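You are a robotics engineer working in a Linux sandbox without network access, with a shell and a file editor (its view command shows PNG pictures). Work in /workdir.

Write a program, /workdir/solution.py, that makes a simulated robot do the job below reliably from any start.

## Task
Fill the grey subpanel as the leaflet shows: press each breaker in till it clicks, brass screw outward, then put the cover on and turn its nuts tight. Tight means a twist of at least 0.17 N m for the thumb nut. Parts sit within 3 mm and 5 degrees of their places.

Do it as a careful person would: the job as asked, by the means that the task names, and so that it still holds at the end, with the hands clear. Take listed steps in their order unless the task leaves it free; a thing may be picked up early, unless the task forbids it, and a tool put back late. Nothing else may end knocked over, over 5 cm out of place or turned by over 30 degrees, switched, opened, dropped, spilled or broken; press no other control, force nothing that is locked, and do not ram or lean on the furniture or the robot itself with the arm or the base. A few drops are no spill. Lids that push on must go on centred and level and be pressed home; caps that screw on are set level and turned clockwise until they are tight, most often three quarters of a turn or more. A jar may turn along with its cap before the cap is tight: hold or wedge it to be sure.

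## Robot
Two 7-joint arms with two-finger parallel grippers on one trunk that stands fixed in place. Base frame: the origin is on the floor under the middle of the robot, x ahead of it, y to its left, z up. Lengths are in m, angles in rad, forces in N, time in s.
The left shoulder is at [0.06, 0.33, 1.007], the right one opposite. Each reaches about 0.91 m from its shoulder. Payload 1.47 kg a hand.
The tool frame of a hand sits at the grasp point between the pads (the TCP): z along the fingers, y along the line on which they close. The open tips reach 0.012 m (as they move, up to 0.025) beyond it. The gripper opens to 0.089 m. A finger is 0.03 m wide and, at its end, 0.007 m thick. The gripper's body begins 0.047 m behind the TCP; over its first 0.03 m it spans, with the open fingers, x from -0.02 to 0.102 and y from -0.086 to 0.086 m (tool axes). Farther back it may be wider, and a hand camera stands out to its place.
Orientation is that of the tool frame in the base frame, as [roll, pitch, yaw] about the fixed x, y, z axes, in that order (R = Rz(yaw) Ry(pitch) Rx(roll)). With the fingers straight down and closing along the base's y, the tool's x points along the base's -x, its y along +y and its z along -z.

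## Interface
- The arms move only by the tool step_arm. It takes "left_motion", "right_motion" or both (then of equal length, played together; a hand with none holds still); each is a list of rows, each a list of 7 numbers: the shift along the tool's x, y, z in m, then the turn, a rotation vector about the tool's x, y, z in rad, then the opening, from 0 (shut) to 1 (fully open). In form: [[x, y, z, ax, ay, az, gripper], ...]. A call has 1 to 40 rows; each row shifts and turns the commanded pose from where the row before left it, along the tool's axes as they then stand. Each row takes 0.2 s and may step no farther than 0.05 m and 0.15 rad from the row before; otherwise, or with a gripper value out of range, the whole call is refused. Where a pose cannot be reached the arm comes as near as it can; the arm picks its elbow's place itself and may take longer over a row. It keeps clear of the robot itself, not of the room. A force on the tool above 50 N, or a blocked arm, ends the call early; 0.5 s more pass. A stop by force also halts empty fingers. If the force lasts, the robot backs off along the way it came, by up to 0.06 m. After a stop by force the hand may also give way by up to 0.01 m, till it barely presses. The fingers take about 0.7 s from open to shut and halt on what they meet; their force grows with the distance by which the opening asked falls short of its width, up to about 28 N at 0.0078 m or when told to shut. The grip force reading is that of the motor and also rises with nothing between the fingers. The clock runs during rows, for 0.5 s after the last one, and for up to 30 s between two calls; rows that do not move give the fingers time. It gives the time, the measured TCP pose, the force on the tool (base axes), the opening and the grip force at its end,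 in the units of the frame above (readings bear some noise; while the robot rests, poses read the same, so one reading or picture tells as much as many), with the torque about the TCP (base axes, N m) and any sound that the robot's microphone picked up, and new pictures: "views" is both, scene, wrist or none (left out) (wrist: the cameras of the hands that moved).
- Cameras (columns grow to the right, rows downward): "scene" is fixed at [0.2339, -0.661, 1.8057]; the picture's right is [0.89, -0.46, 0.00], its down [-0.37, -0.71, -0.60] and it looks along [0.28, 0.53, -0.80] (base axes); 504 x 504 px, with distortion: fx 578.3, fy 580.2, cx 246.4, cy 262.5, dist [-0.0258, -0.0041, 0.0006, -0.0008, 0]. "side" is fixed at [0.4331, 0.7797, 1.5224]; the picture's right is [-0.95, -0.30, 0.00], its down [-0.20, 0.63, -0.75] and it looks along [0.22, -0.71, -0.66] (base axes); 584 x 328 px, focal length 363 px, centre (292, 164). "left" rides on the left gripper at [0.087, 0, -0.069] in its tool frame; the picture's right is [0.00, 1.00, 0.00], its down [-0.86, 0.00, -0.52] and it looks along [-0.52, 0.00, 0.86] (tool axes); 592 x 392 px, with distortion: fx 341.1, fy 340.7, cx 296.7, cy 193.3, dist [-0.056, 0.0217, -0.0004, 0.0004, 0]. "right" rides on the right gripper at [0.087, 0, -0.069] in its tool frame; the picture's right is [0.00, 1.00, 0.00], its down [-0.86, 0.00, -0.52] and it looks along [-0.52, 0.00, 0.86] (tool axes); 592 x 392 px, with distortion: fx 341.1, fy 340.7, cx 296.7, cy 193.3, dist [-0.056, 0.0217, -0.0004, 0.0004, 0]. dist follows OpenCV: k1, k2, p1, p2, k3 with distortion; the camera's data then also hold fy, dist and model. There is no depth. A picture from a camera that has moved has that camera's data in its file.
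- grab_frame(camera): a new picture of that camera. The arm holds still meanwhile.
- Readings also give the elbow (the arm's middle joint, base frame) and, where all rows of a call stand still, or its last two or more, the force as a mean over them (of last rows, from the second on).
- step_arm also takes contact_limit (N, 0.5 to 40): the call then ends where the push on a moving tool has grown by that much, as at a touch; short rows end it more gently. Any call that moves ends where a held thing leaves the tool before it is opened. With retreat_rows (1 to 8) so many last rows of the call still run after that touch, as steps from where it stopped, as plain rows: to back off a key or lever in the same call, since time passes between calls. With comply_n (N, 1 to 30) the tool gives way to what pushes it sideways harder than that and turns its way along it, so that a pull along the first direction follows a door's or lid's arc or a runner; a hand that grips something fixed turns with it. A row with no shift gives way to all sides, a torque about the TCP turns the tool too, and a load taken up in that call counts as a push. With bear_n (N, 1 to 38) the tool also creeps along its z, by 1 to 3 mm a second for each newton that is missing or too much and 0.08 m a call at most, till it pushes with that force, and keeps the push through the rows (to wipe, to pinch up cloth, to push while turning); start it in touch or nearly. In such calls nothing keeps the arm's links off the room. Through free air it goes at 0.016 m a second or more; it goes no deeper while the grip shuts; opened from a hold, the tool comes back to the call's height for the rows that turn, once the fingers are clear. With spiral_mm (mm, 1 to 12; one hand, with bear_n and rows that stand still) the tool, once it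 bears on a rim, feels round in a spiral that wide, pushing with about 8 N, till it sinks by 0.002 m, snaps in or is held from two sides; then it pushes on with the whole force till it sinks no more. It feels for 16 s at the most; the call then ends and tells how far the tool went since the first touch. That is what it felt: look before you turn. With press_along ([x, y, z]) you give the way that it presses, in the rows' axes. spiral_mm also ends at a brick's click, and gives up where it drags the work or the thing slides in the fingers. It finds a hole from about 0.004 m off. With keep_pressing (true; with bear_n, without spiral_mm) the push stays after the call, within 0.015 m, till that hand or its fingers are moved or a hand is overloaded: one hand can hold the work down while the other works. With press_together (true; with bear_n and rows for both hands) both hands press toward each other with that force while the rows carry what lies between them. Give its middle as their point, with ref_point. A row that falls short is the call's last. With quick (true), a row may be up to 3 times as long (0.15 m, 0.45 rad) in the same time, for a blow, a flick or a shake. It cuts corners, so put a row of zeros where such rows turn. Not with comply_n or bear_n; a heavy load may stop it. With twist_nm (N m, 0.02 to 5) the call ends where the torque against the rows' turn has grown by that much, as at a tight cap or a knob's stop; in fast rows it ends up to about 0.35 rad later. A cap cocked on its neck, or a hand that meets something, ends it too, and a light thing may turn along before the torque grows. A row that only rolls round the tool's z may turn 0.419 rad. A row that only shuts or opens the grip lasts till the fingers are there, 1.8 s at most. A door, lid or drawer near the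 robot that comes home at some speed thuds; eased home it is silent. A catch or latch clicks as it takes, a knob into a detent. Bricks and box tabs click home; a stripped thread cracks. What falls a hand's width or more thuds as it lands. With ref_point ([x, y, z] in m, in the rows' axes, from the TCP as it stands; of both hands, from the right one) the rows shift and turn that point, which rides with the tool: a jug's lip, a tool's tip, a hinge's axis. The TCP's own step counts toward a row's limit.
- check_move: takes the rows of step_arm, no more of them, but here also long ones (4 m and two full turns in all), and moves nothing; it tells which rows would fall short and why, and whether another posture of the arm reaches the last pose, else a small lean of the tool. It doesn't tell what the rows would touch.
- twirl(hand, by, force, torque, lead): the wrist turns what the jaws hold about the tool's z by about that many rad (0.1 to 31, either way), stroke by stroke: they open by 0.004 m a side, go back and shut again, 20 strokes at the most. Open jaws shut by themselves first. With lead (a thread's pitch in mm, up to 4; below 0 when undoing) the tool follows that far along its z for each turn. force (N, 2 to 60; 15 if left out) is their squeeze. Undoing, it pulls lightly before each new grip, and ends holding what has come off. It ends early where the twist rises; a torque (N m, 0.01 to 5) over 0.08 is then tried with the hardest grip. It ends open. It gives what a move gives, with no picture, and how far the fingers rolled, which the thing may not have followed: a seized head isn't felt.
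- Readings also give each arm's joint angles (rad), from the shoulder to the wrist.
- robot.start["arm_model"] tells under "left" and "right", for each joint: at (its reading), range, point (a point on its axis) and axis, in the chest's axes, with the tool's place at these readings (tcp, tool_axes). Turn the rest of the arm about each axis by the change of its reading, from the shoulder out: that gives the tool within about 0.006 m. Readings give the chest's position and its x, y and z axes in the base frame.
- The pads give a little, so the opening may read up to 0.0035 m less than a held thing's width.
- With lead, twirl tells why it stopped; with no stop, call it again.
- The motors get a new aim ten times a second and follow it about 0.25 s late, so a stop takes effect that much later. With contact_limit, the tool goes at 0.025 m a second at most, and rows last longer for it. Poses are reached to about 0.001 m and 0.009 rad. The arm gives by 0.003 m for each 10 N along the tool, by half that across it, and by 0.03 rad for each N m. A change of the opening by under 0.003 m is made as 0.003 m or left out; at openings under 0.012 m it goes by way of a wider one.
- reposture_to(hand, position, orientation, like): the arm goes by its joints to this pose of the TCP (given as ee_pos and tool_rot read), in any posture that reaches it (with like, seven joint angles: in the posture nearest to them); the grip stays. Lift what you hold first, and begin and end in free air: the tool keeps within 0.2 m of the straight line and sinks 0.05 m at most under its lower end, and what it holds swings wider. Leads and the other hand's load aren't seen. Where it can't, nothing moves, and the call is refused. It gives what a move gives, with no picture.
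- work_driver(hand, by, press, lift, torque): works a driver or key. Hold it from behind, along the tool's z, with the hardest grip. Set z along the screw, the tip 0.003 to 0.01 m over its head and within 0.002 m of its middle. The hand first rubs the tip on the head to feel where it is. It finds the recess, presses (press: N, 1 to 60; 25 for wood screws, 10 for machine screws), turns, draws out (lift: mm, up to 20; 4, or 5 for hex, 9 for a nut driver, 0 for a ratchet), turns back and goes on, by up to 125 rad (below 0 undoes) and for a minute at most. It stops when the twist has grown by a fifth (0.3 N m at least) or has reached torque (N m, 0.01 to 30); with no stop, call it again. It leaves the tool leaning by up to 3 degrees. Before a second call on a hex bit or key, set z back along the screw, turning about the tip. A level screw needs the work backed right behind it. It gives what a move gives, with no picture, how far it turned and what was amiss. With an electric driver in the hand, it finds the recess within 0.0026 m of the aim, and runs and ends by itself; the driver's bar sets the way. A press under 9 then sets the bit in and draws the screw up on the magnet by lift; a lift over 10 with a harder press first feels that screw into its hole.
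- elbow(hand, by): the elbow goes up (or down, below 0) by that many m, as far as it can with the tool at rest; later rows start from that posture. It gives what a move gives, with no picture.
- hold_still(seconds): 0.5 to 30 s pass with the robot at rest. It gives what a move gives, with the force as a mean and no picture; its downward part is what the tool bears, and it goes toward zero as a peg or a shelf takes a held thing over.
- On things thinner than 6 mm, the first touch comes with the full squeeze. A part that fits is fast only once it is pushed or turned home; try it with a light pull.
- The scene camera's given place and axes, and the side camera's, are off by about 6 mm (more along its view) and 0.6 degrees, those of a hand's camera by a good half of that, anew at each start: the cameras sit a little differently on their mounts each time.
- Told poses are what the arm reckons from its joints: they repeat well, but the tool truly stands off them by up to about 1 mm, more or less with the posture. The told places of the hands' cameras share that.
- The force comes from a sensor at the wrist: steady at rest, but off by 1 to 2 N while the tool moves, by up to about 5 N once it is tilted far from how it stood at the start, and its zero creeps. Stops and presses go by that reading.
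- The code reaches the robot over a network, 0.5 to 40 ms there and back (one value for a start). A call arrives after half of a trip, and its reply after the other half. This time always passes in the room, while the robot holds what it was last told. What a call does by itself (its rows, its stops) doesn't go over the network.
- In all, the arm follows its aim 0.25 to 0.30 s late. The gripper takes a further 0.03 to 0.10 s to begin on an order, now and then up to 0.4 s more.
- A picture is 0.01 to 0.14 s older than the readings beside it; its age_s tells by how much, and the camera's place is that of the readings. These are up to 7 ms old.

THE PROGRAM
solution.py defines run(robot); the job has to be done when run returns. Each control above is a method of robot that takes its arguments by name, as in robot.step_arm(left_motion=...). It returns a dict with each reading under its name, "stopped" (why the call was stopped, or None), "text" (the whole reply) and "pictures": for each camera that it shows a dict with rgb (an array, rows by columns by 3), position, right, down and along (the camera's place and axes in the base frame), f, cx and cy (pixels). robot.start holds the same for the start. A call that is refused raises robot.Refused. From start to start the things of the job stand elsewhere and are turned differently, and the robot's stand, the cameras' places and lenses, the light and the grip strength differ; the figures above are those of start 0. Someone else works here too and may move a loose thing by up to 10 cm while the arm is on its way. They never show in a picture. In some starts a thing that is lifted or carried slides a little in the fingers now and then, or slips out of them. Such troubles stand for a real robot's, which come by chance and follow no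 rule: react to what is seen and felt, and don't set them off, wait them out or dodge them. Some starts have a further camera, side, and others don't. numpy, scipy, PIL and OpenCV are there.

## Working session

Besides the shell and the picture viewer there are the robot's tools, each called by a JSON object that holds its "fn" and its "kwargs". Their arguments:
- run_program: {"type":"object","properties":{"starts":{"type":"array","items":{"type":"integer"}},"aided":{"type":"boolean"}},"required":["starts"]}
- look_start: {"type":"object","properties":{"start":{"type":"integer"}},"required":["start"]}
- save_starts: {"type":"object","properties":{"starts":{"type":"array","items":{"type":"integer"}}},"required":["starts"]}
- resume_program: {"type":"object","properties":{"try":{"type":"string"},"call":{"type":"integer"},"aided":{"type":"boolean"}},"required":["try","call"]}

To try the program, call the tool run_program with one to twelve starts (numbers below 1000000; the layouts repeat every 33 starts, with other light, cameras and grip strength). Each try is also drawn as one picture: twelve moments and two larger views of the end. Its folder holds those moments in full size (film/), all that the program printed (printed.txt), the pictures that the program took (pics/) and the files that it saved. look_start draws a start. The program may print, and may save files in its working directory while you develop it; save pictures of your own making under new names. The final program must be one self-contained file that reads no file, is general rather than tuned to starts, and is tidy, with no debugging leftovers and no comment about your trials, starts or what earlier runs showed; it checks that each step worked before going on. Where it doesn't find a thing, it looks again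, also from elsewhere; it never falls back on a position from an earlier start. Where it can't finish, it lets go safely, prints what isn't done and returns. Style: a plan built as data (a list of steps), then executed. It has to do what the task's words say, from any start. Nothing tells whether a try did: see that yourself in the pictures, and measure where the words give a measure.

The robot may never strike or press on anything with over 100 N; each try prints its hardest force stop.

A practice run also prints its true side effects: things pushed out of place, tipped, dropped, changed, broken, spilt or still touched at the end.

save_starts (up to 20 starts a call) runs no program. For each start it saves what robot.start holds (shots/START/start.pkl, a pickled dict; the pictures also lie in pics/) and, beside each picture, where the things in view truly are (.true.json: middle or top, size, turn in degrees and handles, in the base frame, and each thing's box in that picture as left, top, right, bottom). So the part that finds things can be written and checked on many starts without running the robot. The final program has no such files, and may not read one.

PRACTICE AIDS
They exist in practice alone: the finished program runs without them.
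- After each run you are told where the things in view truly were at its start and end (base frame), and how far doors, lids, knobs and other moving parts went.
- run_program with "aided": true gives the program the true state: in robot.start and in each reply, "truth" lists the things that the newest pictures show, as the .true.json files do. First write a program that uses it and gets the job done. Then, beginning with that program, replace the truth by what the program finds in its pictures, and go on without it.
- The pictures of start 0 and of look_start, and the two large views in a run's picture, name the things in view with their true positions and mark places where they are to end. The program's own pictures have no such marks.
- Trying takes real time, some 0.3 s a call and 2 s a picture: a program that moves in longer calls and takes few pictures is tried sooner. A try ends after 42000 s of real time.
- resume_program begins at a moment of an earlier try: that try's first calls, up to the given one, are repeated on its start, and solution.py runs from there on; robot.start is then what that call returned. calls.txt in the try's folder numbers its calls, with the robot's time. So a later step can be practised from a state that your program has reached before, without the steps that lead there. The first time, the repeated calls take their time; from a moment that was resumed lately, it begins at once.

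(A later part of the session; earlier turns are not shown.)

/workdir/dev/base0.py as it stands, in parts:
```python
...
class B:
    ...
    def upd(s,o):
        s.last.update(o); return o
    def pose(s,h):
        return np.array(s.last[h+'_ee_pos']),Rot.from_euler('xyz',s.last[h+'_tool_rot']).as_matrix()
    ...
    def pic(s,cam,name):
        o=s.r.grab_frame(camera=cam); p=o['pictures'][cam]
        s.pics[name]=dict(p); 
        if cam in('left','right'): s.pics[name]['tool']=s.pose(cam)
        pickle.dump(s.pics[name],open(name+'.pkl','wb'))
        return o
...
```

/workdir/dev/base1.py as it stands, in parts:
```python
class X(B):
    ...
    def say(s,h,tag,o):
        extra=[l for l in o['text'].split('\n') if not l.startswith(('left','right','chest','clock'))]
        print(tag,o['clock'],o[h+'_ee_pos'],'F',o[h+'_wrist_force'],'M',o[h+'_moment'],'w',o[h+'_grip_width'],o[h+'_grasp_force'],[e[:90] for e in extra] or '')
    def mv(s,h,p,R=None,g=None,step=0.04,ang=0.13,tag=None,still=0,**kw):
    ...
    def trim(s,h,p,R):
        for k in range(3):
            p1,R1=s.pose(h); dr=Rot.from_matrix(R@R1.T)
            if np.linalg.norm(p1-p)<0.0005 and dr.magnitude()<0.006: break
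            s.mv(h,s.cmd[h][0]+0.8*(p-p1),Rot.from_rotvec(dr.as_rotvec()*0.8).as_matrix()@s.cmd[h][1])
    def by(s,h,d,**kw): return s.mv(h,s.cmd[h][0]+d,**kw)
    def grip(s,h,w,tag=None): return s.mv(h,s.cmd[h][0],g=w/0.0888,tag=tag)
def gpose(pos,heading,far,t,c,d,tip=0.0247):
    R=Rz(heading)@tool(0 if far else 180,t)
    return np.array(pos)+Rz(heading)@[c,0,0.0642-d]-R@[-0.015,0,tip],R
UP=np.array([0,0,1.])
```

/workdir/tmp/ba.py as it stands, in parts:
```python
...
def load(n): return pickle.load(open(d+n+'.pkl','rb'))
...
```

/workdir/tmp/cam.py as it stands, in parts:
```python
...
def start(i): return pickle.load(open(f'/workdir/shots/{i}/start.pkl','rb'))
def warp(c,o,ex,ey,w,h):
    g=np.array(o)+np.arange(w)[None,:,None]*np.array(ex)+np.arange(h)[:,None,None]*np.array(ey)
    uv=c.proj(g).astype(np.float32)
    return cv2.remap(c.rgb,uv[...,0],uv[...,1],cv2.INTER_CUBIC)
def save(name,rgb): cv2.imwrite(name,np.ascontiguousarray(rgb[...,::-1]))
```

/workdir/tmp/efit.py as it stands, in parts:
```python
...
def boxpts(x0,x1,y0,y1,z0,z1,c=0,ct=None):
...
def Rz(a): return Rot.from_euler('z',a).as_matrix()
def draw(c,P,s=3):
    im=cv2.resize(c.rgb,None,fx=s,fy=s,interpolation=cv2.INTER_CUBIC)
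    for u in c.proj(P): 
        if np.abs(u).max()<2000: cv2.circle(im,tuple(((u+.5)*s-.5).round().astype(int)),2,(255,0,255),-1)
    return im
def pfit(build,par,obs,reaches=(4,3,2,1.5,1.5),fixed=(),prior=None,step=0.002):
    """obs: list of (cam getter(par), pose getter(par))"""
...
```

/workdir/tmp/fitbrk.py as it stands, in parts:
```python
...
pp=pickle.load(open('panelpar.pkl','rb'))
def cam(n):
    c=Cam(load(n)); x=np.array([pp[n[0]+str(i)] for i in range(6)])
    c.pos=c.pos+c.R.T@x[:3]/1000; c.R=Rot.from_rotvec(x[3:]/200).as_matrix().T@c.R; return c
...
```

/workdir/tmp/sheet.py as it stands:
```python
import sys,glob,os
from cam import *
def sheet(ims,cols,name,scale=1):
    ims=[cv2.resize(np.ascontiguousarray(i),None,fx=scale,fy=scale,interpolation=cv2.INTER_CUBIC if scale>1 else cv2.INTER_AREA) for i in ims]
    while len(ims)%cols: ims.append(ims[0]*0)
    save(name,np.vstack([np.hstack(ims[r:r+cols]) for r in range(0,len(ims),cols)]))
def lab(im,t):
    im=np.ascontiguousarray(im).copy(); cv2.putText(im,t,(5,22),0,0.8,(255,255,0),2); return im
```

{"fn": "run_program", "kwargs": {"starts": [0]}}

```text
start 0: the program ran to its end; ended at 106 s after 96 calls; force stops 0; side effects: none; picture: runs/007_start0/film.png
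truly, at the start (base frame, m): main breaker middle [0.583, 0.282, 0.776], turned -87.0 degrees; red breaker middle [0.689, -0.301, 0.775], turned -90.0 degrees; red breaker middle [0.822, -0.309, 0.775], turned -81.0 degrees; blue breaker middle [0.76, -0.204, 0.775], turned -92.0 degrees; white breaker middle [0.734, -0.368, 0.775], turned -87.0 degrees; blue breaker middle [0.802, -0.257, 0.775], turned -83.0 degrees; blue breaker middle [0.563, -0.304, 0.775], turned -101.0 degrees; blue breaker middle [0.657, -0.46, 0.775], turned -99.0 degrees; red breaker middle [0.63, -0.189, 0.775], turned -94.0 degrees; double breaker middle [0.58, 0.187, 0.776], turned -127.0 degrees; white breaker middle [0.6, -0.366, 0.775], turned -95.0 degrees; red breaker middle [0.605, -0.249, 0.775], turned -92.0 degrees; double breaker middle [0.563, 0.383, 0.776], turned -97.0 degrees; panel cover middle [0.77, 0.302, 0.767], turned -90.0 degrees; thumb nut middle [0.538, 0.06, 0.747], turned -102.0 degrees; thumb nut middle [0.551, 0.018, 0.747], turned -91.0 degrees
truly, at the end (base frame, m): main breaker middle [0.675, 0.056, 0.787], turned -90.0 degrees; red breaker middle [0.675, 0.018, 0.787], turned -90.0 degrees; red breaker middle [0.822, -0.309, 0.775], turned -81.0 degrees; blue breaker middle [0.76, -0.204, 0.775], turned -92.0 degrees; white breaker middle [0.734, -0.368, 0.775], turned -87.0 degrees; blue breaker middle [0.802, -0.257, 0.775], turned -83.0 degrees; blue breaker middle [0.563, -0.304, 0.775], turned -101.0 degrees; blue breaker middle [0.657, -0.46, 0.775], turned -99.0 degrees; red breaker middle [0.63, -0.189, 0.775], turned -94.0 degrees; double breaker middle [0.58, 0.187, 0.776], turned -127.0 degrees; white breaker middle [0.6, -0.366,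 0.775], turned -95.0 degrees; red breaker middle [0.605, -0.249, 0.775], turned -92.0 degrees; double breaker middle [0.563, 0.383, 0.776], turned -97.0 degrees; panel cover middle [0.77, 0.302, 0.767], turned -90.0 degrees; thumb nut middle [0.538, 0.06, 0.747], turned -102.0 degrees; thumb nut middle [0.551, 0.018, 0.747], turned -91.0 degrees
[0.6816, 0.0179, 0.8447] F [1.0, 0.1, 1.9] M [0.0, 0.13, -0.02] w 0.0241 28.4 
ins 72.2 [0.6817, 0.0184, 0.8446] F [0.2, -0.5, 4.6] M [0.04, 0.16, 0.01] w 0.0241 27.7 
open 73.5 [0.6815, 0.0184, 0.8446] F [0.8, 0.1, 1.4] M [-0.01, 0.16, 0.0] w 0.0296 0.0 
above 75.9 [0.681, 0.0177, 0.8524] F [0.5, 0.4, 1.3] M [-0.04, 0.1, -0.02] w 0.0 22.5 
seat z [0.6813 0.0181 0.8405]
press 77.1 [0.6808, 0.0176, 0.851] F [0.3, -0.1, 1.1] M [0.02, 0.09, 0.01] w 0.0 23.0 
press 78.2 [0.6809, 0.0178, 0.8501] F [0.5, 0.2, 0.7] M [-0.02, 0.1, -0.01] w 0.0 22.3 
press 79.3 [0.6814, 0.0185, 0.849] F [0.6, 0.2, 1.0] M [-0.03, 0.13, -0.01] w 0.0 23.1 
press 80.5 [0.6814, 0.0185, 0.849] F [0.7, 0.2, 0.9] M [-0.02, 0.12, -0.01] w 0.0 22.9 
press 81.6 [0.6813, 0.0186, 0.8481] F [0.7, 0.2, 1.0] M [-0.01, 0.13, 0.0] w 0.0 22.7 
press 82.7 [0.6812, 0.0186, 0.8469] F [0.5, 0.2, 1.0] M [-0.02, 0.11, 0.0] w 0.0 22.4 
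press 83.8 [0.6813, 0.0184, 0.8459] F [0.3, 0.2, 1.1] M [-0.02, 0.09, -0.01] w 0.0 22.3 
press 85.0 [0.681, 0.0185, 0.8448] F [0.2, 0.2, 1.0] M [-0.02, 0.06, -0.01] w 0.0 22.5 
press 86.1 [0.681, 0.0185, 0.8442] F [0.5, 0.2, 1.6] M [-0.02, 0.1, 0.0] w 0.0 21.9 
press 87.2 [0.681, 0.0186, 0.8441] F [0.4, 0.1, 3.3] M [-0.01, 0.11, 0.0] w 0.0 21.6 
press 88.4 [0.6811, 0.0187, 0.8441] F [0.3, -0.1, 4.7] M [-0.01, 0.13, 0.0] w 0.0 22.1 
press 89.5 [0.6813, 0.0188, 0.8441] F [0.0, 0.0, 5.4] M [-0.03, 0.11, -0.01] w 0.0 21.9 
press 90.6 [0.6815, 0.0186, 0.8441] F [0.1, 0.0, 6.7] M [-0.01, 0.14, 0.0] w 0.0 21.9 
press 91.8 [0.6818, 0.0189, 0.8438] F [0.0, 0.1, 7.4] M [-0.03, 0.14, -0.01] w 0.0 21.9 
press 92.9 [0.6822, 0.019, 0.8438] F [-0.4, -0.1, 8.5] M [-0.03, 0.16, -0.01] w 0.0 21.9 
press 94.0 [0.6821, 0.0194, 0.8437] F [-0.1, -0.3, 9.5] M [-0.07, 0.2, -0.01] w 0.0 22.0 
press 95.1 [0.6827, 0.0193, 0.844] F [0.0, 0.0, 10.7] M [-0.1, 0.24, -0.02] w 0.0 22.0 
press 96.3 [0.6826, 0.0193, 0.844] F [0.0, -0.1, 10.6] M [-0.09, 0.24, -0.01] w 0.0 22.6 
press 97.4 [0.6824, 0.0193, 0.844] F [-0.1, 0.0, 11.7] M [-0.1, 0.25, -0.01] w 0.0 22.4 
press 98.5 [0.6841, 0.0194, 0.8437] F [0.2, -0.5, 11.8] M [-0.05, 0.2, 0.0] w 0.0 22.1 
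press 99.7 [0.684, 0.0196, 0.8437] F [0.4, -0.7, 12.7] M [-0.08, 0.2, -0.01] w 0.0 21.7 
press 100.8 [0.6841, 0.0197, 0.8437] F [0.2, -1.0, 14.1] M [-0.09, 0.25, -0.01] w 0.0 22.0 
press 101.9 [0.6838, 0.0194, 0.8436] F [0.4, -0.4, 14.7] M [-0.06, 0.22, -0.01] w 0.0 22.0 
press 103.0 [0.6841, 0.0197, 0.8437] F [-0.6, -1.5, 16.2] M [-0.12, 0.29, -0.03] w 0.0 21.4
```

```bash
cd /workdir; cut -c1-190 runs/007_start0/printed.txt | sed -n 3,44p; cd tmp; python3 - <<'E'
from sheet import *
d='/workdir/runs/007_start0/'
sheet([lab(pickle.load(open(d+f+'.pkl','rb'))['rgb'],f) for f in 'm_hover m_lift m_over r_hover r_lift r_over2 r_let r_press r_done'.split()],3,'a.png',0.9)
E
```

```text
down 9.9 [0.5859, 0.2813, 0.8168] F [0.0, 0.1, 0.0] M [-0.04, 0.03, 0.01] w 0.0599 0.0 
grip 12.8 [0.5852, 0.282, 0.8169] F [0.0, -0.3, 0.3] M [0.0, -0.03, 0.02] w 0.0496 28.5 
lift 14.6 [0.5855, 0.282, 0.917] F [0.1, 0.3, -2.2] M [-0.07, 0.04, 0.0] w 0.0496 27.2 
seat z [0.6779 0.0562 0.8249]
ins 20.2 [0.6779, 0.056, 0.8435] F [0.2, -0.1, -2.3] M [-0.01, 0.05, 0.02] w 0.0496 28.0 
ins 21.3 [0.6772, 0.0566, 0.8406] F [-0.1, 0.2, -2.0] M [-0.04, 0.02, 0.02] w 0.0496 28.0 
ins 22.4 [0.6775, 0.0564, 0.8389] F [0.1, 0.0, -2.2] M [-0.02, 0.04, 0.03] w 0.0496 28.1 
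ins 23.6 [0.6774, 0.0563, 0.8372] F [0.2, 0.4, -2.0] M [-0.08, 0.06, 0.0] w 0.0496 27.3 
ins 24.7 [0.6779, 0.0565, 0.8346] F [0.2, 0.0, -1.5] M [-0.02, 0.09, 0.03] w 0.0496 27.1 
ins 25.8 [0.6778, 0.0563, 0.8329] F [-0.1, -0.3, -1.8] M [0.02, 0.03, 0.03] w 0.0496 28.1 
ins 27.0 [0.6775, 0.0559, 0.8313] F [-0.4, 0.0, -2.1] M [-0.03, -0.02, 0.02] w 0.0496 27.7 
ins 28.1 [0.6776, 0.0557, 0.8297] F [0.2, 0.1, -2.4] M [-0.04, 0.04, 0.01] w 0.0496 27.4 
ins 29.2 [0.6776, 0.0557, 0.8291] F [0.0, 0.0, -2.6] M [-0.03, 0.01, 0.02] w 0.0496 27.7 
ins 30.4 [0.6779, 0.0558, 0.8282] F [0.2, -0.4, -2.2] M [0.03, 0.06, 0.03] w 0.0496 27.9 
ins 31.5 [0.6781, 0.0558, 0.8282] F [0.2, -0.6, -0.7] M [0.05, 0.07, 0.04] w 0.0496 28.2 
ins 32.6 [0.6782, 0.0557, 0.8281] F [0.2, -0.5, 1.9] M [0.07, 0.08, 0.04] w 0.0496 28.2 
ins 33.7 [0.6777, 0.0559, 0.8281] F [0.4, -0.5, 2.9] M [0.03, 0.05, 0.03] w 0.0496 27.5 
ins 34.9 [0.678, 0.0557, 0.8281] F [-0.3, 0.4, 4.5] M [0.02, 0.15, 0.01] w 0.0496 27.5 
ins 36.0 [0.6783, 0.0555, 0.828] F [-1.1, 0.7, 6.1] M [0.05, 0.19, 0.02] w 0.0496 28.0 
ins 37.1 [0.6782, 0.0555, 0.828] F [-0.8, 0.3, 7.1] M [0.06, 0.16, 0.03] w 0.0496 28.1 
ins 38.2 [0.6782, 0.0555, 0.828] F [-1.1, 0.6, 8.1] M [0.07, 0.2, 0.02] w 0.0496 27.2 
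ins 39.4 [0.6782, 0.0555, 0.828] F [-1.7, 0.9, 9.4] M [0.09, 0.23, 0.02] w 0.0496 28.0 
ins 40.5 [0.6783, 0.0555, 0.828] F [-2.1, 1.3, 10.9] M [0.11, 0.32, 0.01] w 0.0496 28.0 
ins 41.6 [0.6783, 0.0554, 0.8279] F [-3.1, 1.8, 12.2] M [0.11, 0.32, -0.01] w 0.0496 28.2 
ins 42.8 [0.6784, 0.0554, 0.8279] F [-3.8, 1.9, 13.5] M [0.17, 0.34, -0.01] w 0.0496 28.1 
ins 43.9 [0.6784, 0.0554, 0.8279] F [-3.4, 2.0, 13.4] M [0.15, 0.38, -0.01] w 0.0496 27.8 
ins 45.0 [0.6784, 0.0553, 0.828] F [-4.2, 2.5, 14.9] M [0.16, 0.39, -0.03] w 0.0496 27.9 
ins 46.1 [0.6785, 0.0553, 0.8279] F [-5.1, 2.6, 16.0] M [0.22, 0.39, -0.03] w 0.0496 28.1 
relax 47.7 [0.6788, 0.0555, 0.8316] F [-2.1, 1.0, -2.1] M [0.01, 0.23, -0.14] w 0.0496 27.3 
down 57.6 [0.6946, -0.3006, 0.8239] F [0.5, 0.2, 1.0] M [-0.01, 0.09, -0.01] w 0.034 0.0 
grip 58.5 [0.6946, -0.3006, 0.8239] F [0.9, 0.3, 0.9] M [0.02, 0.08, -0.01] w 0.0241 27.6 
lift 60.2 [0.6945, -0.3006, 0.9241] F [0.6, 0.3, -0.2] M [-0.04, 0.1, -0.02] w 0.0241 28.0 
seat z [0.6813 0.0181 0.8315]
ins 66.5 [0.6811, 0.0183, 0.8515] F [0.9, 0.3, -0.2] M [-0.04, 0.15, -0.01] w 0.0241 27.8 
ins 67.7 [0.6811, 0.0181, 0.8493] F [0.5, 0.2, -0.2] M [-0.01, 0.1, 0.0] w 0.0241 28.1 
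ins 68.8 [0.6812, 0.0182, 0.8474] F [0.5, 0.3, 0.0] M [-0.02, 0.1, -0.01] w 0.0241 28.2 
ins 69.9 [0.6814, 0.0179, 0.8452] F [0.4, 0.2, -0.1] M [-0.01, 0.09, 0.0] w 0.0241 27.8 
ins 71.1 [0.6816, 0.0179, 0.8447] F [1.0, 0.1, 1.9] M [0.0, 0.13, -0.02] w 0.0241 28.4 
ins 72.2 [0.6817, 0.0184, 0.8446] F [0.2, -0.5, 4.6] M [0.04, 0.16, 0.01] w 0.0241 27.7 
open 73.5 [0.6815, 0.0184, 0.8446] F [0.8, 0.1, 1.4] M [-0.01, 0.16, 0.0] w 0.0296 0.0 
above 75.9 [0.681, 0.0177, 0.8524] F [0.5, 0.4, 1.3] M [-0.04, 0.1, -0.02] w 0.0 22.5 
seat z [0.6813 0.0181 0.8405]
```

View /workdir/tmp/a.png

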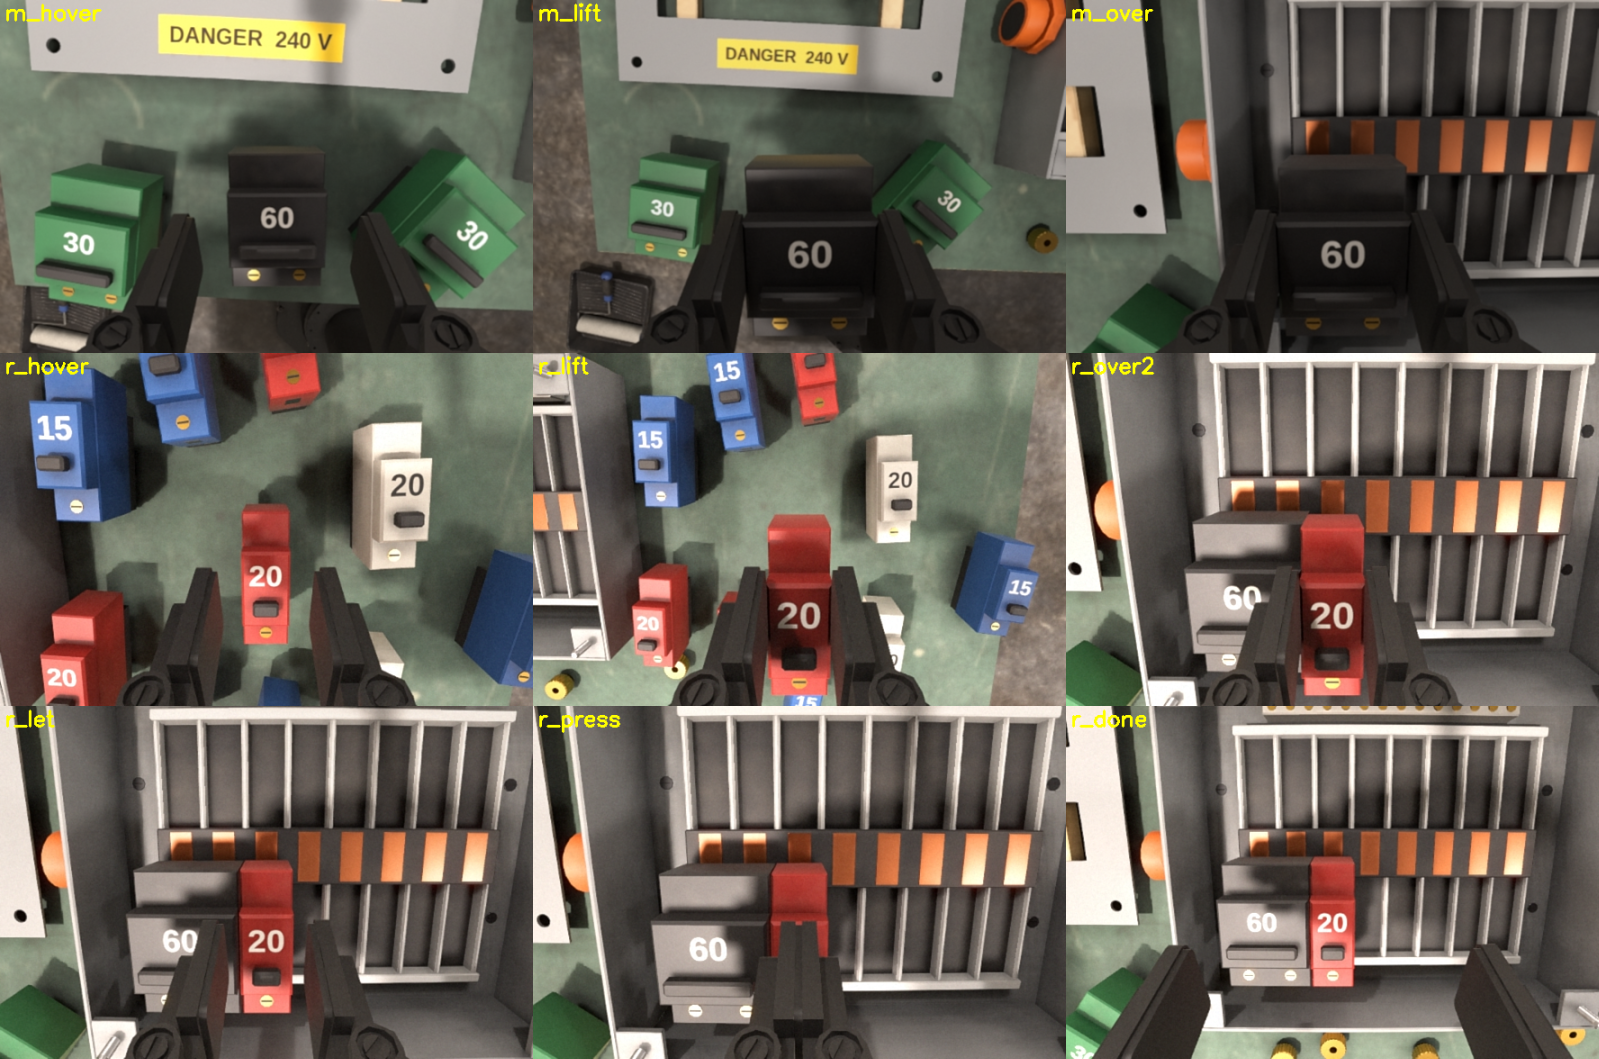

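```bash
cd /workdir; cat > dev/e5.py <<'E'
def run(robot):
    print(list(robot.start))
    if 'arm_model' not in robot.start: robot.start['arm_model']=pickle.load(open('/workdir/shots/0/start.pkl','rb'))['arm_model']
    b=X(robot); h='right'
    b.grip(h,0)
    p,R=gpose((0.715-0.0393,-0.020+0.0381,0.7515),180,False,20,0.0,0.0)
    b.mv(h,p+UP*0.004,R,tag='above'); b.trim(h,p+UP*0.004,R); print('rest z',p)
    for f in (10,18,24,30,36):
        o=b.upd(robot.step_arm(right_motion=[[0,0,0,0,0,0,0]]*8,bear_n=f,press_along=list(map(float,R.T@-UP)))); b.say(h,'bear %d'%f,o)
        print(o['text'].split('\n')[-1])
    b.cmd[h]=b.pose(h); b.by(h,UP*0.03,tag='up')
    p,R=gpose((0.715-0.0393,-0.020+0.0762,0.7515),180,False,20,0.0,0.0)
    b.mv(h,p+UP*0.03,R); b.mv(h,p+UP*0.004,R,tag='above'); b.trim(h,p+UP*0.004,R); print('rest z',p)
    for f in (10,18,24,30,36):
        o=b.by(h,-UP*0.04,step=0.003,contact_limit=f,tag='limit %d'%f)
        print({k:v for k,v in o.items() if k not in('text','pictures') and not k.startswith(('left','right','chest'))})
        b.cmd[h]=b.pose(h); b.mv(h,p+UP*0.004,R,tag='up')
    b.by(h,UP*0.06); b.grip(h,0.0888); b.pic(h,'r_done')
E
cat dev/base0.py dev/kin0.py dev/base1.py dev/e5.py > solution.py; tail -3 runs/007_start0/calls.txt
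```

```text
94 104.7 s step_arm
95 106.1 s step_arm
96 106.1 s grab_frame
```

{"fn": "resume_program", "kwargs": {"try": "runs/007_start0", "call": 95}}

```text
start 0: the program ran to its end; ended at 144 s after 29 calls; force stops 2, the hardest at 66 N; side effects: none; picture: runs/008_start0/film.png
truly, at the start (base frame, m): main breaker middle [0.583, 0.282, 0.776], turned -87.0 degrees; red breaker middle [0.689, -0.301, 0.775], turned -90.0 degrees; red breaker middle [0.822, -0.309, 0.775], turned -81.0 degrees; blue breaker middle [0.76, -0.204, 0.775], turned -92.0 degrees; white breaker middle [0.734, -0.368, 0.775], turned -87.0 degrees; blue breaker middle [0.802, -0.257, 0.775], turned -83.0 degrees; blue breaker middle [0.563, -0.304, 0.775], turned -101.0 degrees; blue breaker middle [0.657, -0.46, 0.775], turned -99.0 degrees; red breaker middle [0.63, -0.189, 0.775], turned -94.0 degrees; double breaker middle [0.58, 0.187, 0.776], turned -127.0 degrees; white breaker middle [0.6, -0.366, 0.775], turned -95.0 degrees; red breaker middle [0.605, -0.249, 0.775], turned -92.0 degrees; double breaker middle [0.563, 0.383, 0.776], turned -97.0 degrees; panel cover middle [0.77, 0.302, 0.767], turned -90.0 degrees; thumb nut middle [0.538, 0.06, 0.747], turned -102.0 degrees; thumb nut middle [0.551, 0.018, 0.747], turned -91.0 degrees
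truly, at the end (base frame, m): main breaker middle [0.676, 0.056, 0.786], turned -90.0 degrees; red breaker middle [0.676, 0.018, 0.787], turned -90.0 degrees; red breaker middle [0.822, -0.309, 0.775], turned -81.0 degrees; blue breaker middle [0.76, -0.204, 0.775], turned -92.0 degrees; white breaker middle [0.734, -0.368, 0.775], turned -87.0 degrees; blue breaker middle [0.802, -0.257, 0.775], turned -83.0 degrees; blue breaker middle [0.563, -0.304, 0.775], turned -101.0 degrees; blue breaker middle [0.657, -0.46, 0.775], turned -99.0 degrees; red breaker middle [0.63, -0.189, 0.775], turned -94.0 degrees; double breaker middle [0.58, 0.187, 0.776], turned -127.0 degrees; white breaker middle [0.6, -0.366, 0.775], turned -95.0 degrees; red breaker middle [0.605, -0.249, 0.775], turned -92.0 degrees; double breaker middle [0.563, 0.383, 0.776], turned -97.0 degrees; panel cover middle [0.77, 0.302, 0.767], turned -90.0 degrees; thumb nut middle [0.538, 0.06, 0.747], turned -102.0 degrees; thumb nut middle [0.551, 0.018, 0.747], turned -91.0 degrees
 the commanded pose now lies on the row's line, as far along as the tool got"}
up 131.7 [0.6812, 0.0559, 0.8472] F [0.8, -0.3, 1.1] M [0.05, 0.15, 0.01] w 0.0 21.5 ['stops so far: 2, the hardest at 66 N']
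limit 24 134.3 [0.6845, 0.0575, 0.8441] F [-0.1, -0.3, 3.3] M [0.0, 0.14, 0.01] w 0.0 22.3 ['stops so far: 2, the hardest at 66 N', 'stopped in row 10 (right hand): the force on the tool changed by as much as was asked; the']
{'stopped': "stopped in row 10 (right hand): the force on the tool changed by as much as was asked; the commanded pose now lies on the row's line, as far along as the tool got", 'clock': 134.3, 'stops so far': '2, the hardest at 66 N', 'stopped in row 10 (right hand)': "the force on the tool changed by as much as was asked; the commanded pose now lies on the row's line, as far along as the tool got"}
up 135.0 [0.6814, 0.0562, 0.8471] F [0.6, 0.1, 0.7] M [0.0, 0.1, 0.0] w 0.0 22.2 ['stops so far: 2, the hardest at 66 N']
limit 30 137.7 [0.6819, 0.0563, 0.843] F [-0.9, -1.0, 4.0] M [-0.04, 0.22, 0.0] w 0.0 21.8 ['heard: snap', 'stops so far: 2, the hardest at 66 N', 'stopped in row 11 (right hand): the force on the tool changed by as much as was asked; the']
{'stopped': "stopped in row 11 (right hand): the force on the tool changed by as much as was asked; the commanded pose now lies on the row's line, as far along as the tool got", 'clock': 137.7, 'heard': 'snap', 'stops so far': '2, the hardest at 66 N', 'stopped in row 11 (right hand)': "the force on the tool changed by as much as was asked; the commanded pose now lies on the row's line, as far along as the tool got"}
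up 138.4 [0.6806, 0.0553, 0.847] F [0.6, 0.3, 0.9] M [-0.03, 0.11, -0.01] w 0.0 22.4 ['stops so far: 2, the hardest at 66 N']
limit 36 141.3 [0.6806, 0.0557, 0.8429] F [-1.9, -1.4, 5.7] M [-0.1, 0.23, 0.0] w 0.0 22.3 ['stops so far: 2, the hardest at 66 N', 'stopped in row 12 (right hand): the force on the tool changed by as much as was asked; the']
{'stopped': "stopped in row 12 (right hand): the force on the tool changed by as much as was asked; the commanded pose now lies on the row's line, as far along as the tool got", 'clock': 141.3, 'stops so far': '2, the hardest at 66 N', 'stopped in row 12 (right hand)': "the force on the tool changed by as much as was asked; the commanded pose now lies on the row's line, as far along as the tool got"}
up 142.0 [0.6819, 0.0561, 0.8466] F [0.8, 0.0, 1.2] M [0.02, 0.15, 0.01] w 0.0 22.5 ['stops so far: 2, the hardest at 66 N']
```

```bash
cd /workdir; cut -c1-330 runs/008_start0/printed.txt | head -22
```

```text
['stopped', 'text', 'clock', 'left_ee_pos', 'left_tool_rot', 'left_wrist_force', 'left_mean force', 'left_moment', 'left_grip_width', 'left_grasp_force', 'left_joint angles', 'left_elbow', 'right_ee_pos', 'right_tool_rot', 'right_wrist_force', 'right_mean force', 'right_moment', 'right_grip_width', 'right_grasp_force', 'right_jo
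above 109.1 [0.6805, 0.0178, 0.8481] F [0.9, 0.3, 1.1] M [-0.02, 0.16, -0.01] w 0.0 21.5 
rest z [0.6813 0.0181 0.844 ]
bear 10 113.5 [0.683, 0.0192, 0.8438] F [-0.1, -0.4, 10.1] M [-0.05, 0.17, 0.0] w 0.0 22.2 
chest axes: [[1.0, 0.0, 0.0002], [0.0, 1.0, 0.0], [-0.0002, 0.0, 1.0]]
bear 18 115.7 [0.6845, 0.0199, 0.8437] F [-2.1, -1.8, 18.6] M [-0.1, 0.29, -0.05] w 0.0 21.8 
chest axes: [[1.0, 0.0, 0.0005], [0.0, 1.0, 0.0001], [-0.0005, -0.0001, 1.0]]
bear 24 117.8 [0.6846, 0.0199, 0.8438] F [-4.2, -3.9, 24.4] M [-0.16, 0.37, -0.01] w 0.0 22.2 
chest axes: [[1.0, 0.0, 0.0006], [0.0, 1.0, 0.0001], [-0.0006, -0.0001, 1.0]]
bear 30 119.9 [0.6848, 0.0202, 0.8438] F [-7.3, -5.9, 30.5] M [-0.22, 0.51, -0.01] w 0.0 22.3 
chest axes: [[1.0, 0.0, 0.0009], [0.0, 1.0, 0.0002], [-0.0009, -0.0002, 1.0]]
bear 36 122.0 [0.6849, 0.0203, 0.8439] F [-9.3, -6.7, 35.9] M [-0.25, 0.6, -0.03] w 0.0 22.4 
chest axes: [[1.0, 0.0, 0.001], [0.0, 1.0, 0.0002], [-0.001, -0.0002, 1.0]]
up 122.8 [0.6833, 0.0195, 0.8445] F [2.7, 0.8, 4.9] M [0.03, 0.1, 0.0] w 0.0 22.0 
above 124.6 [0.6878, 0.0412, 0.8515] F [-1.6, -2.7, 4.8] M [0.01, 0.19, 0.03] w 0.0 22.1 ['stops so far: 1, the hardest at 51 N', 'stopped in row 1 (right hand): the force on the tool passed its limit at 51 N (the reading']
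rest z [0.6813 0.0562 0.844 ]
limit 10 127.7 [0.6844, 0.0505, 0.8492] F [-0.7, 1.1, 0.3] M [-0.05, -0.04, -0.02] w 0.0 22.1 ['stops so far: 2, the hardest at 66 N', 'stopped in row 2 (right hand): the force on the tool passed its limit at 66 N (the reading']
{'stopped': 'stopped in row 2 (right hand): the force on the tool passed its limit at 66 N (the readings are from after the stop); the commanded pose is now the measured one', 'clock': 127.7, 'stops so far': '2, the hardest at 66 N', 'stopped in row 2 (right hand)': 'the force on the tool passed its limit at 66 N (the readings a
up 128.4 [0.6837, 0.0545, 0.8516] F [0.7, 0.0, 1.0] M [0.01, 0.14, 0.01] w 0.0 22.2 ['stops so far: 2, the hardest at 66 N']
limit 18 131.0 [0.6866, 0.0555, 0.844] F [0.5, -0.5, 2.9] M [0.04, 0.15, 0.03] w 0.0 22.3 ['stops so far: 2, the hardest at 66 N', 'stopped in row 10 (right hand): the force on the tool changed by as much as was asked; the']
{'stopped': "stopped in row 10 (right hand): the force on the tool changed by as much as was asked; the commanded pose now lies on the row's line, as far along as the tool got", 'clock': 131.0, 'stops so far': '2, the hardest at 66 N', 'stopped in row 10 (right hand)': "the force on the tool changed by as much as was asked; the 
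up 131.7 [0.6812, 0.0559, 0.8472] F [0.8, -0.3, 1.1] M [0.05, 0.15, 0.01] w 0.0 21.5 ['stops so far: 2, the hardest at 66 N']
```

```bash
cd /workdir; sed -i "s/if not l.startswith(('left','right','chest','clock'))/if not l.startswith(('left','right','chest','clock','stops so'))/; s/e\[:90\]/e[:60]/" dev/base1.py; cat > dev/e5.py <<'E'
def run(robot):
    if 'arm_model' not in robot.start: robot.start['arm_model']=pickle.load(open('/workdir/shots/0/start.pkl','rb'))['arm_model']
    b=X(robot); h='right'
    b.grip(h,0)
    for y in (0.0381,0.0762):
      p,R=gpose((0.715-0.0393,-0.020+y,0.7515),180,False,20,0.0,0.0)
      b.mv(h,p+UP*0.02,R); b.mv(h,p+UP*0.004,R); b.trim(h,p+UP*0.004,R); print('rest z',p)
      for f in (16,20,24,28,32,36,40):
        o=b.by(h,-UP*0.06,step=0.003,contact_limit=f,tag='limit %d'%f)
        b.mv(h,p+UP*0.004,R); b.trim(h,p+UP*0.004,R)
        if o.get('heard'): break
      b.by(h,UP*0.02,tag='up')
    b.by(h,UP*0.06); b.grip(h,0.0888); b.pic(h,'r_done')
E
cat dev/base0.py dev/kin0.py dev/base1.py dev/e5.py > solution.py
```

```text
(no output)
```

{"fn": "resume_program", "kwargs": {"try": "runs/007_start0", "call": 95}}

```text
start 0: the program ran to its end; ended at 168 s after 53 calls; force stops 0; side effects: none; picture: runs/009_start0/film.png
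truly, at the start (base frame, m): main breaker middle [0.583, 0.282, 0.776], turned -87.0 degrees; red breaker middle [0.689, -0.301, 0.775], turned -90.0 degrees; red breaker middle [0.822, -0.309, 0.775], turned -81.0 degrees; blue breaker middle [0.76, -0.204, 0.775], turned -92.0 degrees; white breaker middle [0.734, -0.368, 0.775], turned -87.0 degrees; blue breaker middle [0.802, -0.257, 0.775], turned -83.0 degrees; blue breaker middle [0.563, -0.304, 0.775], turned -101.0 degrees; blue breaker middle [0.657, -0.46, 0.775], turned -99.0 degrees; red breaker middle [0.63, -0.189, 0.775], turned -94.0 degrees; double breaker middle [0.58, 0.187, 0.776], turned -127.0 degrees; white breaker middle [0.6, -0.366, 0.775], turned -95.0 degrees; red breaker middle [0.605, -0.249, 0.775], turned -92.0 degrees; double breaker middle [0.563, 0.383, 0.776], turned -97.0 degrees; panel cover middle [0.77, 0.302, 0.767], turned -90.0 degrees; thumb nut middle [0.538, 0.06, 0.747], turned -102.0 degrees; thumb nut middle [0.551, 0.018, 0.747], turned -91.0 degrees
truly, at the end (base frame, m): main breaker middle [0.676, 0.056, 0.786], turned -90.0 degrees; red breaker middle [0.675, 0.018, 0.787], turned -90.0 degrees; red breaker middle [0.822, -0.309, 0.775], turned -81.0 degrees; blue breaker middle [0.76, -0.204, 0.775], turned -92.0 degrees; white breaker middle [0.734, -0.368, 0.775], turned -87.0 degrees; blue breaker middle [0.802, -0.257, 0.775], turned -83.0 degrees; blue breaker middle [0.563, -0.304, 0.775], turned -101.0 degrees; blue breaker middle [0.657, -0.46, 0.775], turned -99.0 degrees; red breaker middle [0.63, -0.189, 0.775], turned -94.0 degrees; double breaker middle [0.58, 0.187, 0.776], turned -127.0 degrees; white breaker middle [0.6, -0.366,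 0.775], turned -95.0 degrees; red breaker middle [0.605, -0.249, 0.775], turned -92.0 degrees; double breaker middle [0.563, 0.383, 0.776], turned -97.0 degrees; panel cover middle [0.77, 0.302, 0.767], turned -90.0 degrees; thumb nut middle [0.538, 0.06, 0.747], turned -102.0 degrees; thumb nut middle [0.551, 0.018, 0.747], turned -91.0 degrees
rest z [0.6813 0.0181 0.844 ]
limit 16 114.3 [0.6846, 0.0192, 0.8444] F [0.9, 0.6, 2.2] M [-0.03, 0.12, -0.02] w 0.0 22.3 ['stopped in row 8 (right hand): the force on the tool changed']
limit 20 119.8 [0.6842, 0.0187, 0.8446] F [0.8, 0.5, 2.5] M [0.0, 0.16, -0.01] w 0.0 21.9 ['stopped in row 9 (right hand): the force on the tool changed']
limit 24 125.4 [0.6852, 0.0197, 0.8442] F [0.2, -0.3, 3.0] M [0.03, 0.14, 0.02] w 0.0 22.0 ['stopped in row 11 (right hand): the force on the tool change']
limit 28 131.2 [0.6855, 0.019, 0.8443] F [0.7, -0.2, 3.1] M [0.03, 0.09, 0.02] w 0.0 22.6 ['stopped in row 12 (right hand): the force on the tool change']
limit 32 137.2 [0.6859, 0.0198, 0.8442] F [0.9, -0.1, 3.1] M [0.01, 0.11, 0.01] w 0.0 22.0 ['stopped in row 12 (right hand): the force on the tool change']
limit 36 143.3 [0.6869, 0.0202, 0.8443] F [1.2, -0.1, 3.0] M [-0.04, 0.12, 0.0] w 0.0 22.5 ['stopped in row 13 (right hand): the force on the tool change']
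limit 40 149.8 [0.6868, 0.0197, 0.8442] F [0.8, 0.1, 2.7] M [0.01, 0.09, 0.0] w 0.0 22.3 ['stopped in row 15 (right hand): the force on the tool change']
up 152.8 [0.6811, 0.0184, 0.866] F [0.7, 0.2, 1.1] M [-0.02, 0.13, -0.01] w 0.0 21.9 
rest z [0.6813 0.0562 0.844 ]
limit 16 158.7 [0.6817, 0.0575, 0.8439] F [0.4, 0.0, 2.8] M [-0.01, 0.18, 0.01] w 0.0 21.6 ['stopped in row 8 (right hand): the force on the tool changed']
limit 20 162.3 [0.6807, 0.0561, 0.8429] F [0.0, -0.1, 2.1] M [-0.04, 0.14, -0.01] w 0.0 22.6 ['heard: snap', 'stopped in row 8 (right hand): the force on the tool changed']
up 166.1 [0.6814, 0.056, 0.8689] F [0.4, 0.2, 1.6] M [-0.03, 0.11, -0.02] w 0.0 22.2
```

```bash
cd /workdir; grep -c heard runs/007_start0/printed.txt; cat > dev/e5.py <<'E'
def run(robot):
    if 'arm_model' not in robot.start: robot.start['arm_model']=pickle.load(open('/workdir/shots/0/start.pkl','rb'))['arm_model']
    b=X(robot); h='right'
    b.grip(h,0)
    for t,c,dz in ((20,0.0,0),(20,0.003,0),(25,0.018,0),(20,0.009,0.0065)):
      p,R=gpose((0.715-0.0393,-0.020+0.0381,0.7515+dz),180,False,t,c,0.0)
      b.mv(h,p+UP*0.02,R); b.mv(h,p+UP*0.004,R); b.trim(h,p+UP*0.004,R); print('rest z',t,c,p)
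      for f in (3,20,30):
        o=b.by(h,-UP*0.06,step=0.003,contact_limit=f,tag='limit %d'%f)
        b.mv(h,p+UP*0.004,R); b.trim(h,p+UP*0.004,R)
        if o.get('heard'): break
      b.by(h,UP*0.02)
      if o.get('heard'): break
    b.by(h,UP*0.06); b.grip(h,0.0888); o=b.pic(h,'r_done'); print([t for t in o['truth'] if abs(t['centre'][1]-0.04)<0.04])
E
cat dev/base0.py dev/kin0.py dev/base1.py dev/e5.py > solution.py
```

```text
0
```

{"fn": "resume_program", "kwargs": {"try": "runs/009_start0", "call": 146, "aided": true}}

```text
start 0: the program ran to its end; ended at 198 s after 32 calls; force stops 0; side effects: none; picture: runs/010_start0/film.png
truly, at the start (base frame, m): main breaker middle [0.583, 0.282, 0.776], turned -87.0 degrees; red breaker middle [0.689, -0.301, 0.775], turned -90.0 degrees; red breaker middle [0.822, -0.309, 0.775], turned -81.0 degrees; blue breaker middle [0.76, -0.204, 0.775], turned -92.0 degrees; white breaker middle [0.734, -0.368, 0.775], turned -87.0 degrees; blue breaker middle [0.802, -0.257, 0.775], turned -83.0 degrees; blue breaker middle [0.563, -0.304, 0.775], turned -101.0 degrees; blue breaker middle [0.657, -0.46, 0.775], turned -99.0 degrees; red breaker middle [0.63, -0.189, 0.775], turned -94.0 degrees; double breaker middle [0.58, 0.187, 0.776], turned -127.0 degrees; white breaker middle [0.6, -0.366, 0.775], turned -95.0 degrees; red breaker middle [0.605, -0.249, 0.775], turned -92.0 degrees; double breaker middle [0.563, 0.383, 0.776], turned -97.0 degrees; panel cover middle [0.77, 0.302, 0.767], turned -90.0 degrees; thumb nut middle [0.538, 0.06, 0.747], turned -102.0 degrees; thumb nut middle [0.551, 0.018, 0.747], turned -91.0 degrees
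truly, at the end (base frame, m): main breaker middle [0.676, 0.056, 0.786], turned -90.0 degrees; red breaker middle [0.676, 0.018, 0.786], turned -90.0 degrees; red breaker middle [0.822, -0.309, 0.775], turned -81.0 degrees; blue breaker middle [0.76, -0.204, 0.775], turned -92.0 degrees; white breaker middle [0.734, -0.368, 0.775], turned -87.0 degrees; blue breaker middle [0.802, -0.257, 0.775], turned -83.0 degrees; blue breaker middle [0.563, -0.304, 0.775], turned -101.0 degrees; blue breaker middle [0.657, -0.46, 0.775], turned -99.0 degrees; red breaker middle [0.63, -0.189, 0.775], turned -94.0 degrees; double breaker middle [0.58, 0.187, 0.776], turned -127.0 degrees; white breaker middle [0.6, -0.366, 0.775], turned -95.0 degrees; red breaker middle [0.605, -0.249, 0.775], turned -92.0 degrees; double breaker middle [0.563, 0.383, 0.776], turned -97.0 degrees; panel cover middle [0.77, 0.302, 0.767], turned -90.0 degrees; thumb nut middle [0.538, 0.06, 0.747], turned -102.0 degrees; thumb nut middle [0.551, 0.018, 0.747], turned -91.0 degrees
rest z 20 0.0 [0.6813 0.0181 0.844 ]
limit 3 171.7 [0.6821, 0.0186, 0.844] F [0.7, -0.1, 1.4] M [0.0, 0.13, 0.0] w 0.0 21.7 ['stopped in row 4 (right hand): the force on the tool changed']
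limit 20 175.4 [0.6846, 0.0188, 0.8444] F [0.8, 0.3, 2.2] M [-0.04, 0.09, -0.01] w 0.0 22.0 ['stopped in row 9 (right hand): the force on the tool changed']
limit 30 180.8 [0.6863, 0.0194, 0.844] F [1.2, -0.2, 3.2] M [-0.03, 0.15, 0.0] w 0.0 22.6 ['stopped in row 12 (right hand): the force on the tool change']
rest z 20 0.003 [0.6783 0.0181 0.844 ]
limit 3 189.4 [0.6784, 0.0177, 0.8442] F [0.8, 0.1, 1.2] M [-0.02, 0.11, 0.0] w 0.0 22.2 ['stopped in row 3 (right hand): the force on the tool changed']
limit 20 194.1 [0.6815, 0.0187, 0.8434] F [0.7, 0.3, 0.9] M [-0.03, 0.13, -0.02] w 0.0 22.2 ['heard: snap', 'stopped in row 9 (right hand): the force on the tool changed']
[{'name': 'main breaker', 'centre': [0.676, 0.056, 0.786], 'size': [0.05, 0.076, 0.071], 'yaw': -90.0, 'tilt': 0, 'foot_top_z': [0.75, 0.821]}, {'name': 'red breaker', 'centre': [0.676, 0.018, 0.786], 'size': [0.025, 0.076, 0.071], 'yaw': -90.0, 'tilt': 0, 'foot_top_z': [0.75, 0.821]}, {'name': 'thumb nut', 'centre': [0.538, 0.06, 0.747], 'size': [0.022, 0.022, 0.015], 'yaw': -102.0, 'tilt': 0, 'foot_top_z': [0.74, 0.755]}, {'name': 'thumb nut', 'centre': [0.551, 0.018, 0.747], 'size': [0.022, 0.022, 0.015], 'yaw': -91.0, 'tilt': 0, 'foot_top_z': [0.74, 0.755]}]
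```

```bash
cd /workdir/tmp; cat > fitcov.py <<'E'
from fitbrk import *
import ba
def cyl(x,y,r,z0,z1,n=10):
    a=np.arange(n)*2*np.pi/n; r=r/np.cos(np.pi/n)**0.6
    return np.array([(x+r*np.cos(t),y+r*np.sin(t),z) for t in a for z in (z0,z1)])
def build(p):
    z0,z1=14,p['z']
    S=[boxpts(-p['c'],p['c'],-p['Ly'],p['Ly'],z0,z1)]
    for s in(-1,1):
        S.append(boxpts(*sorted((s*p['o'],s*p['Lx'])),-p['Ly'],p['Ly'],z0,z1))
        S.append(boxpts(-p['Lx'],p['Lx'],*sorted((s*p['wy'],s*p['Ly'])),z0,z1))
        S.append(boxpts(-p['pw'],p['pw'],*sorted((s*p['p0'],s*p['p1'])),z1-1,p['h0']+1))
    S.append(boxpts(-p['hw'],p['hw'],-p['hl'],p['hl'],p['h0'],p['h1'],0,1.5))
    S.append(boxpts(p['y0'],p['y1'],-p['yl'],p['yl'],z1-1,z1+.1))
    return [s/1000 for s in S]
par=dict(z=16,c=17,o=61,Lx=110,Ly=135,wy=103,pw=5,p0=30,p1=40,h0=30,h1=40,hw=6,hl=45,y0=-98,y1=-76,yl=55,X=770,Y=302,A=0)
C=[cam(n) for n in ('l14','l15','l10','l09','l08','l07','l06','l00')]
c=Cam(pickle.load(open('/workdir/runs/004_start0/cov1.pkl','rb')))
for nm in('cov1','brk3'):
    c=Cam(pickle.load(open(f'/workdir/runs/004_start0/{nm}.pkl','rb'))); x=np.array([pp['l'+str(i)] for i in range(6)])
    c.pos=c.pos+c.R.T@x[:3]/1000; c.R=Rot.from_rotvec(x[3:]/200).as_matrix().T@c.R; C.append(c)
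obs=[(lambda p,c=c:c,lambda p:(Rz(p['A']/100),np.array([p['X'],p['Y'],740])/1000)) for c in C]
par,vis=pfit(build,par,obs,reaches=(6,5,4,3,2,2,1.5,1.5),prior={k:0.3 for k in par},step=0.003)
print({k:round(float(v),2) for k,v in par.items()})
a=draw(*vis[8],s=2)[100:600,200:1100]; b=draw(*vis[9],s=2)[480:784,200:1100]
s=1/8000
def patch(c,p): 
    im=warp(c,np.array(p)+[0.016,0.016,0],(0,-s,0),(-s,0,0),256,256).copy()
    for k in range(0,256,16): cv2.line(im,(k,0),(k,6 if k!=128 else 256),(255,0,0)); cv2.line(im,(0,k),(6 if k!=128 else 256,k),(255,0,0))
    return im
z=0.74+par['z']/1000
row=[patch(C[0],(0.77-0.096,0.302+0.121,z)),patch(C[6],(0.77+0.096,0.302-0.121,z)),patch(C[5],(0.77-0.096,0.302-0.121,z)),patch(cam('l06'),(0.715+0.096,-0.02+0.121,0.8025)),patch(cam('r08'),(0.715-0.096,-0.02-0.121,0.8025)),patch(cam('l05'),(0.551,0.018,0.755)),patch(cam('l05'),(0.538,0.06,0.755))]
# studs from the side
def side(c,p):
    d=np.array(p)-c.pos; d[2]=0; d/=np.linalg.norm(d); ex=np.cross(d,[0,0,1])
    im=warp(c,np.array(p)-ex*0.016+[0,0,0.028],ex*s,(0,0,-s),256,256).copy()
    for k in range(0,256,16): cv2.line(im,(k,0),(k,6 if k!=128 else 256),(255,0,0)); cv2.line(im,(0,k),(6 if k!=224 else 256,k),(255,0,0))
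    return im
row2=[side(cam('r03'),(0.619,-0.141,0.8025)),side(cam('r01'),(0.619,0.101,0.8025)),side(cam('r01'),(0.811,-0.141,0.8025)),side(cam('l03'),(0.619,0.101,0.8025)),side(cam('r04'),(0.811,-0.141,0.8025)),side(cam('r11'),(0.5625,-0.19,0.74)),side(cam('l10'),(0.538,0.06,0.74))]
top=np.hstack([a,np.vstack([b,np.zeros((196,900,3),np.uint8)])])[:,:1792]
save('a.png',np.vstack([top,np.hstack(row),np.hstack(row2)]))
E
python3 fitcov.py | tail -1
```

```text
{'z': 16.94, 'c': 18.25, 'o': 60.39, 'Lx': 109.99, 'Ly': 135.22, 'wy': 102.62, 'pw': 4.5, 'p0': 30.19, 'p1': 40.14, 'h0': 29.42, 'h1': 41.04, 'hw': 5.94, 'hl': 41.96, 'y0': -96.85, 'y1': -74.63, 'yl': 55.56, 'X': 770.49, 'Y': 301.18, 'A': -0.25}
```

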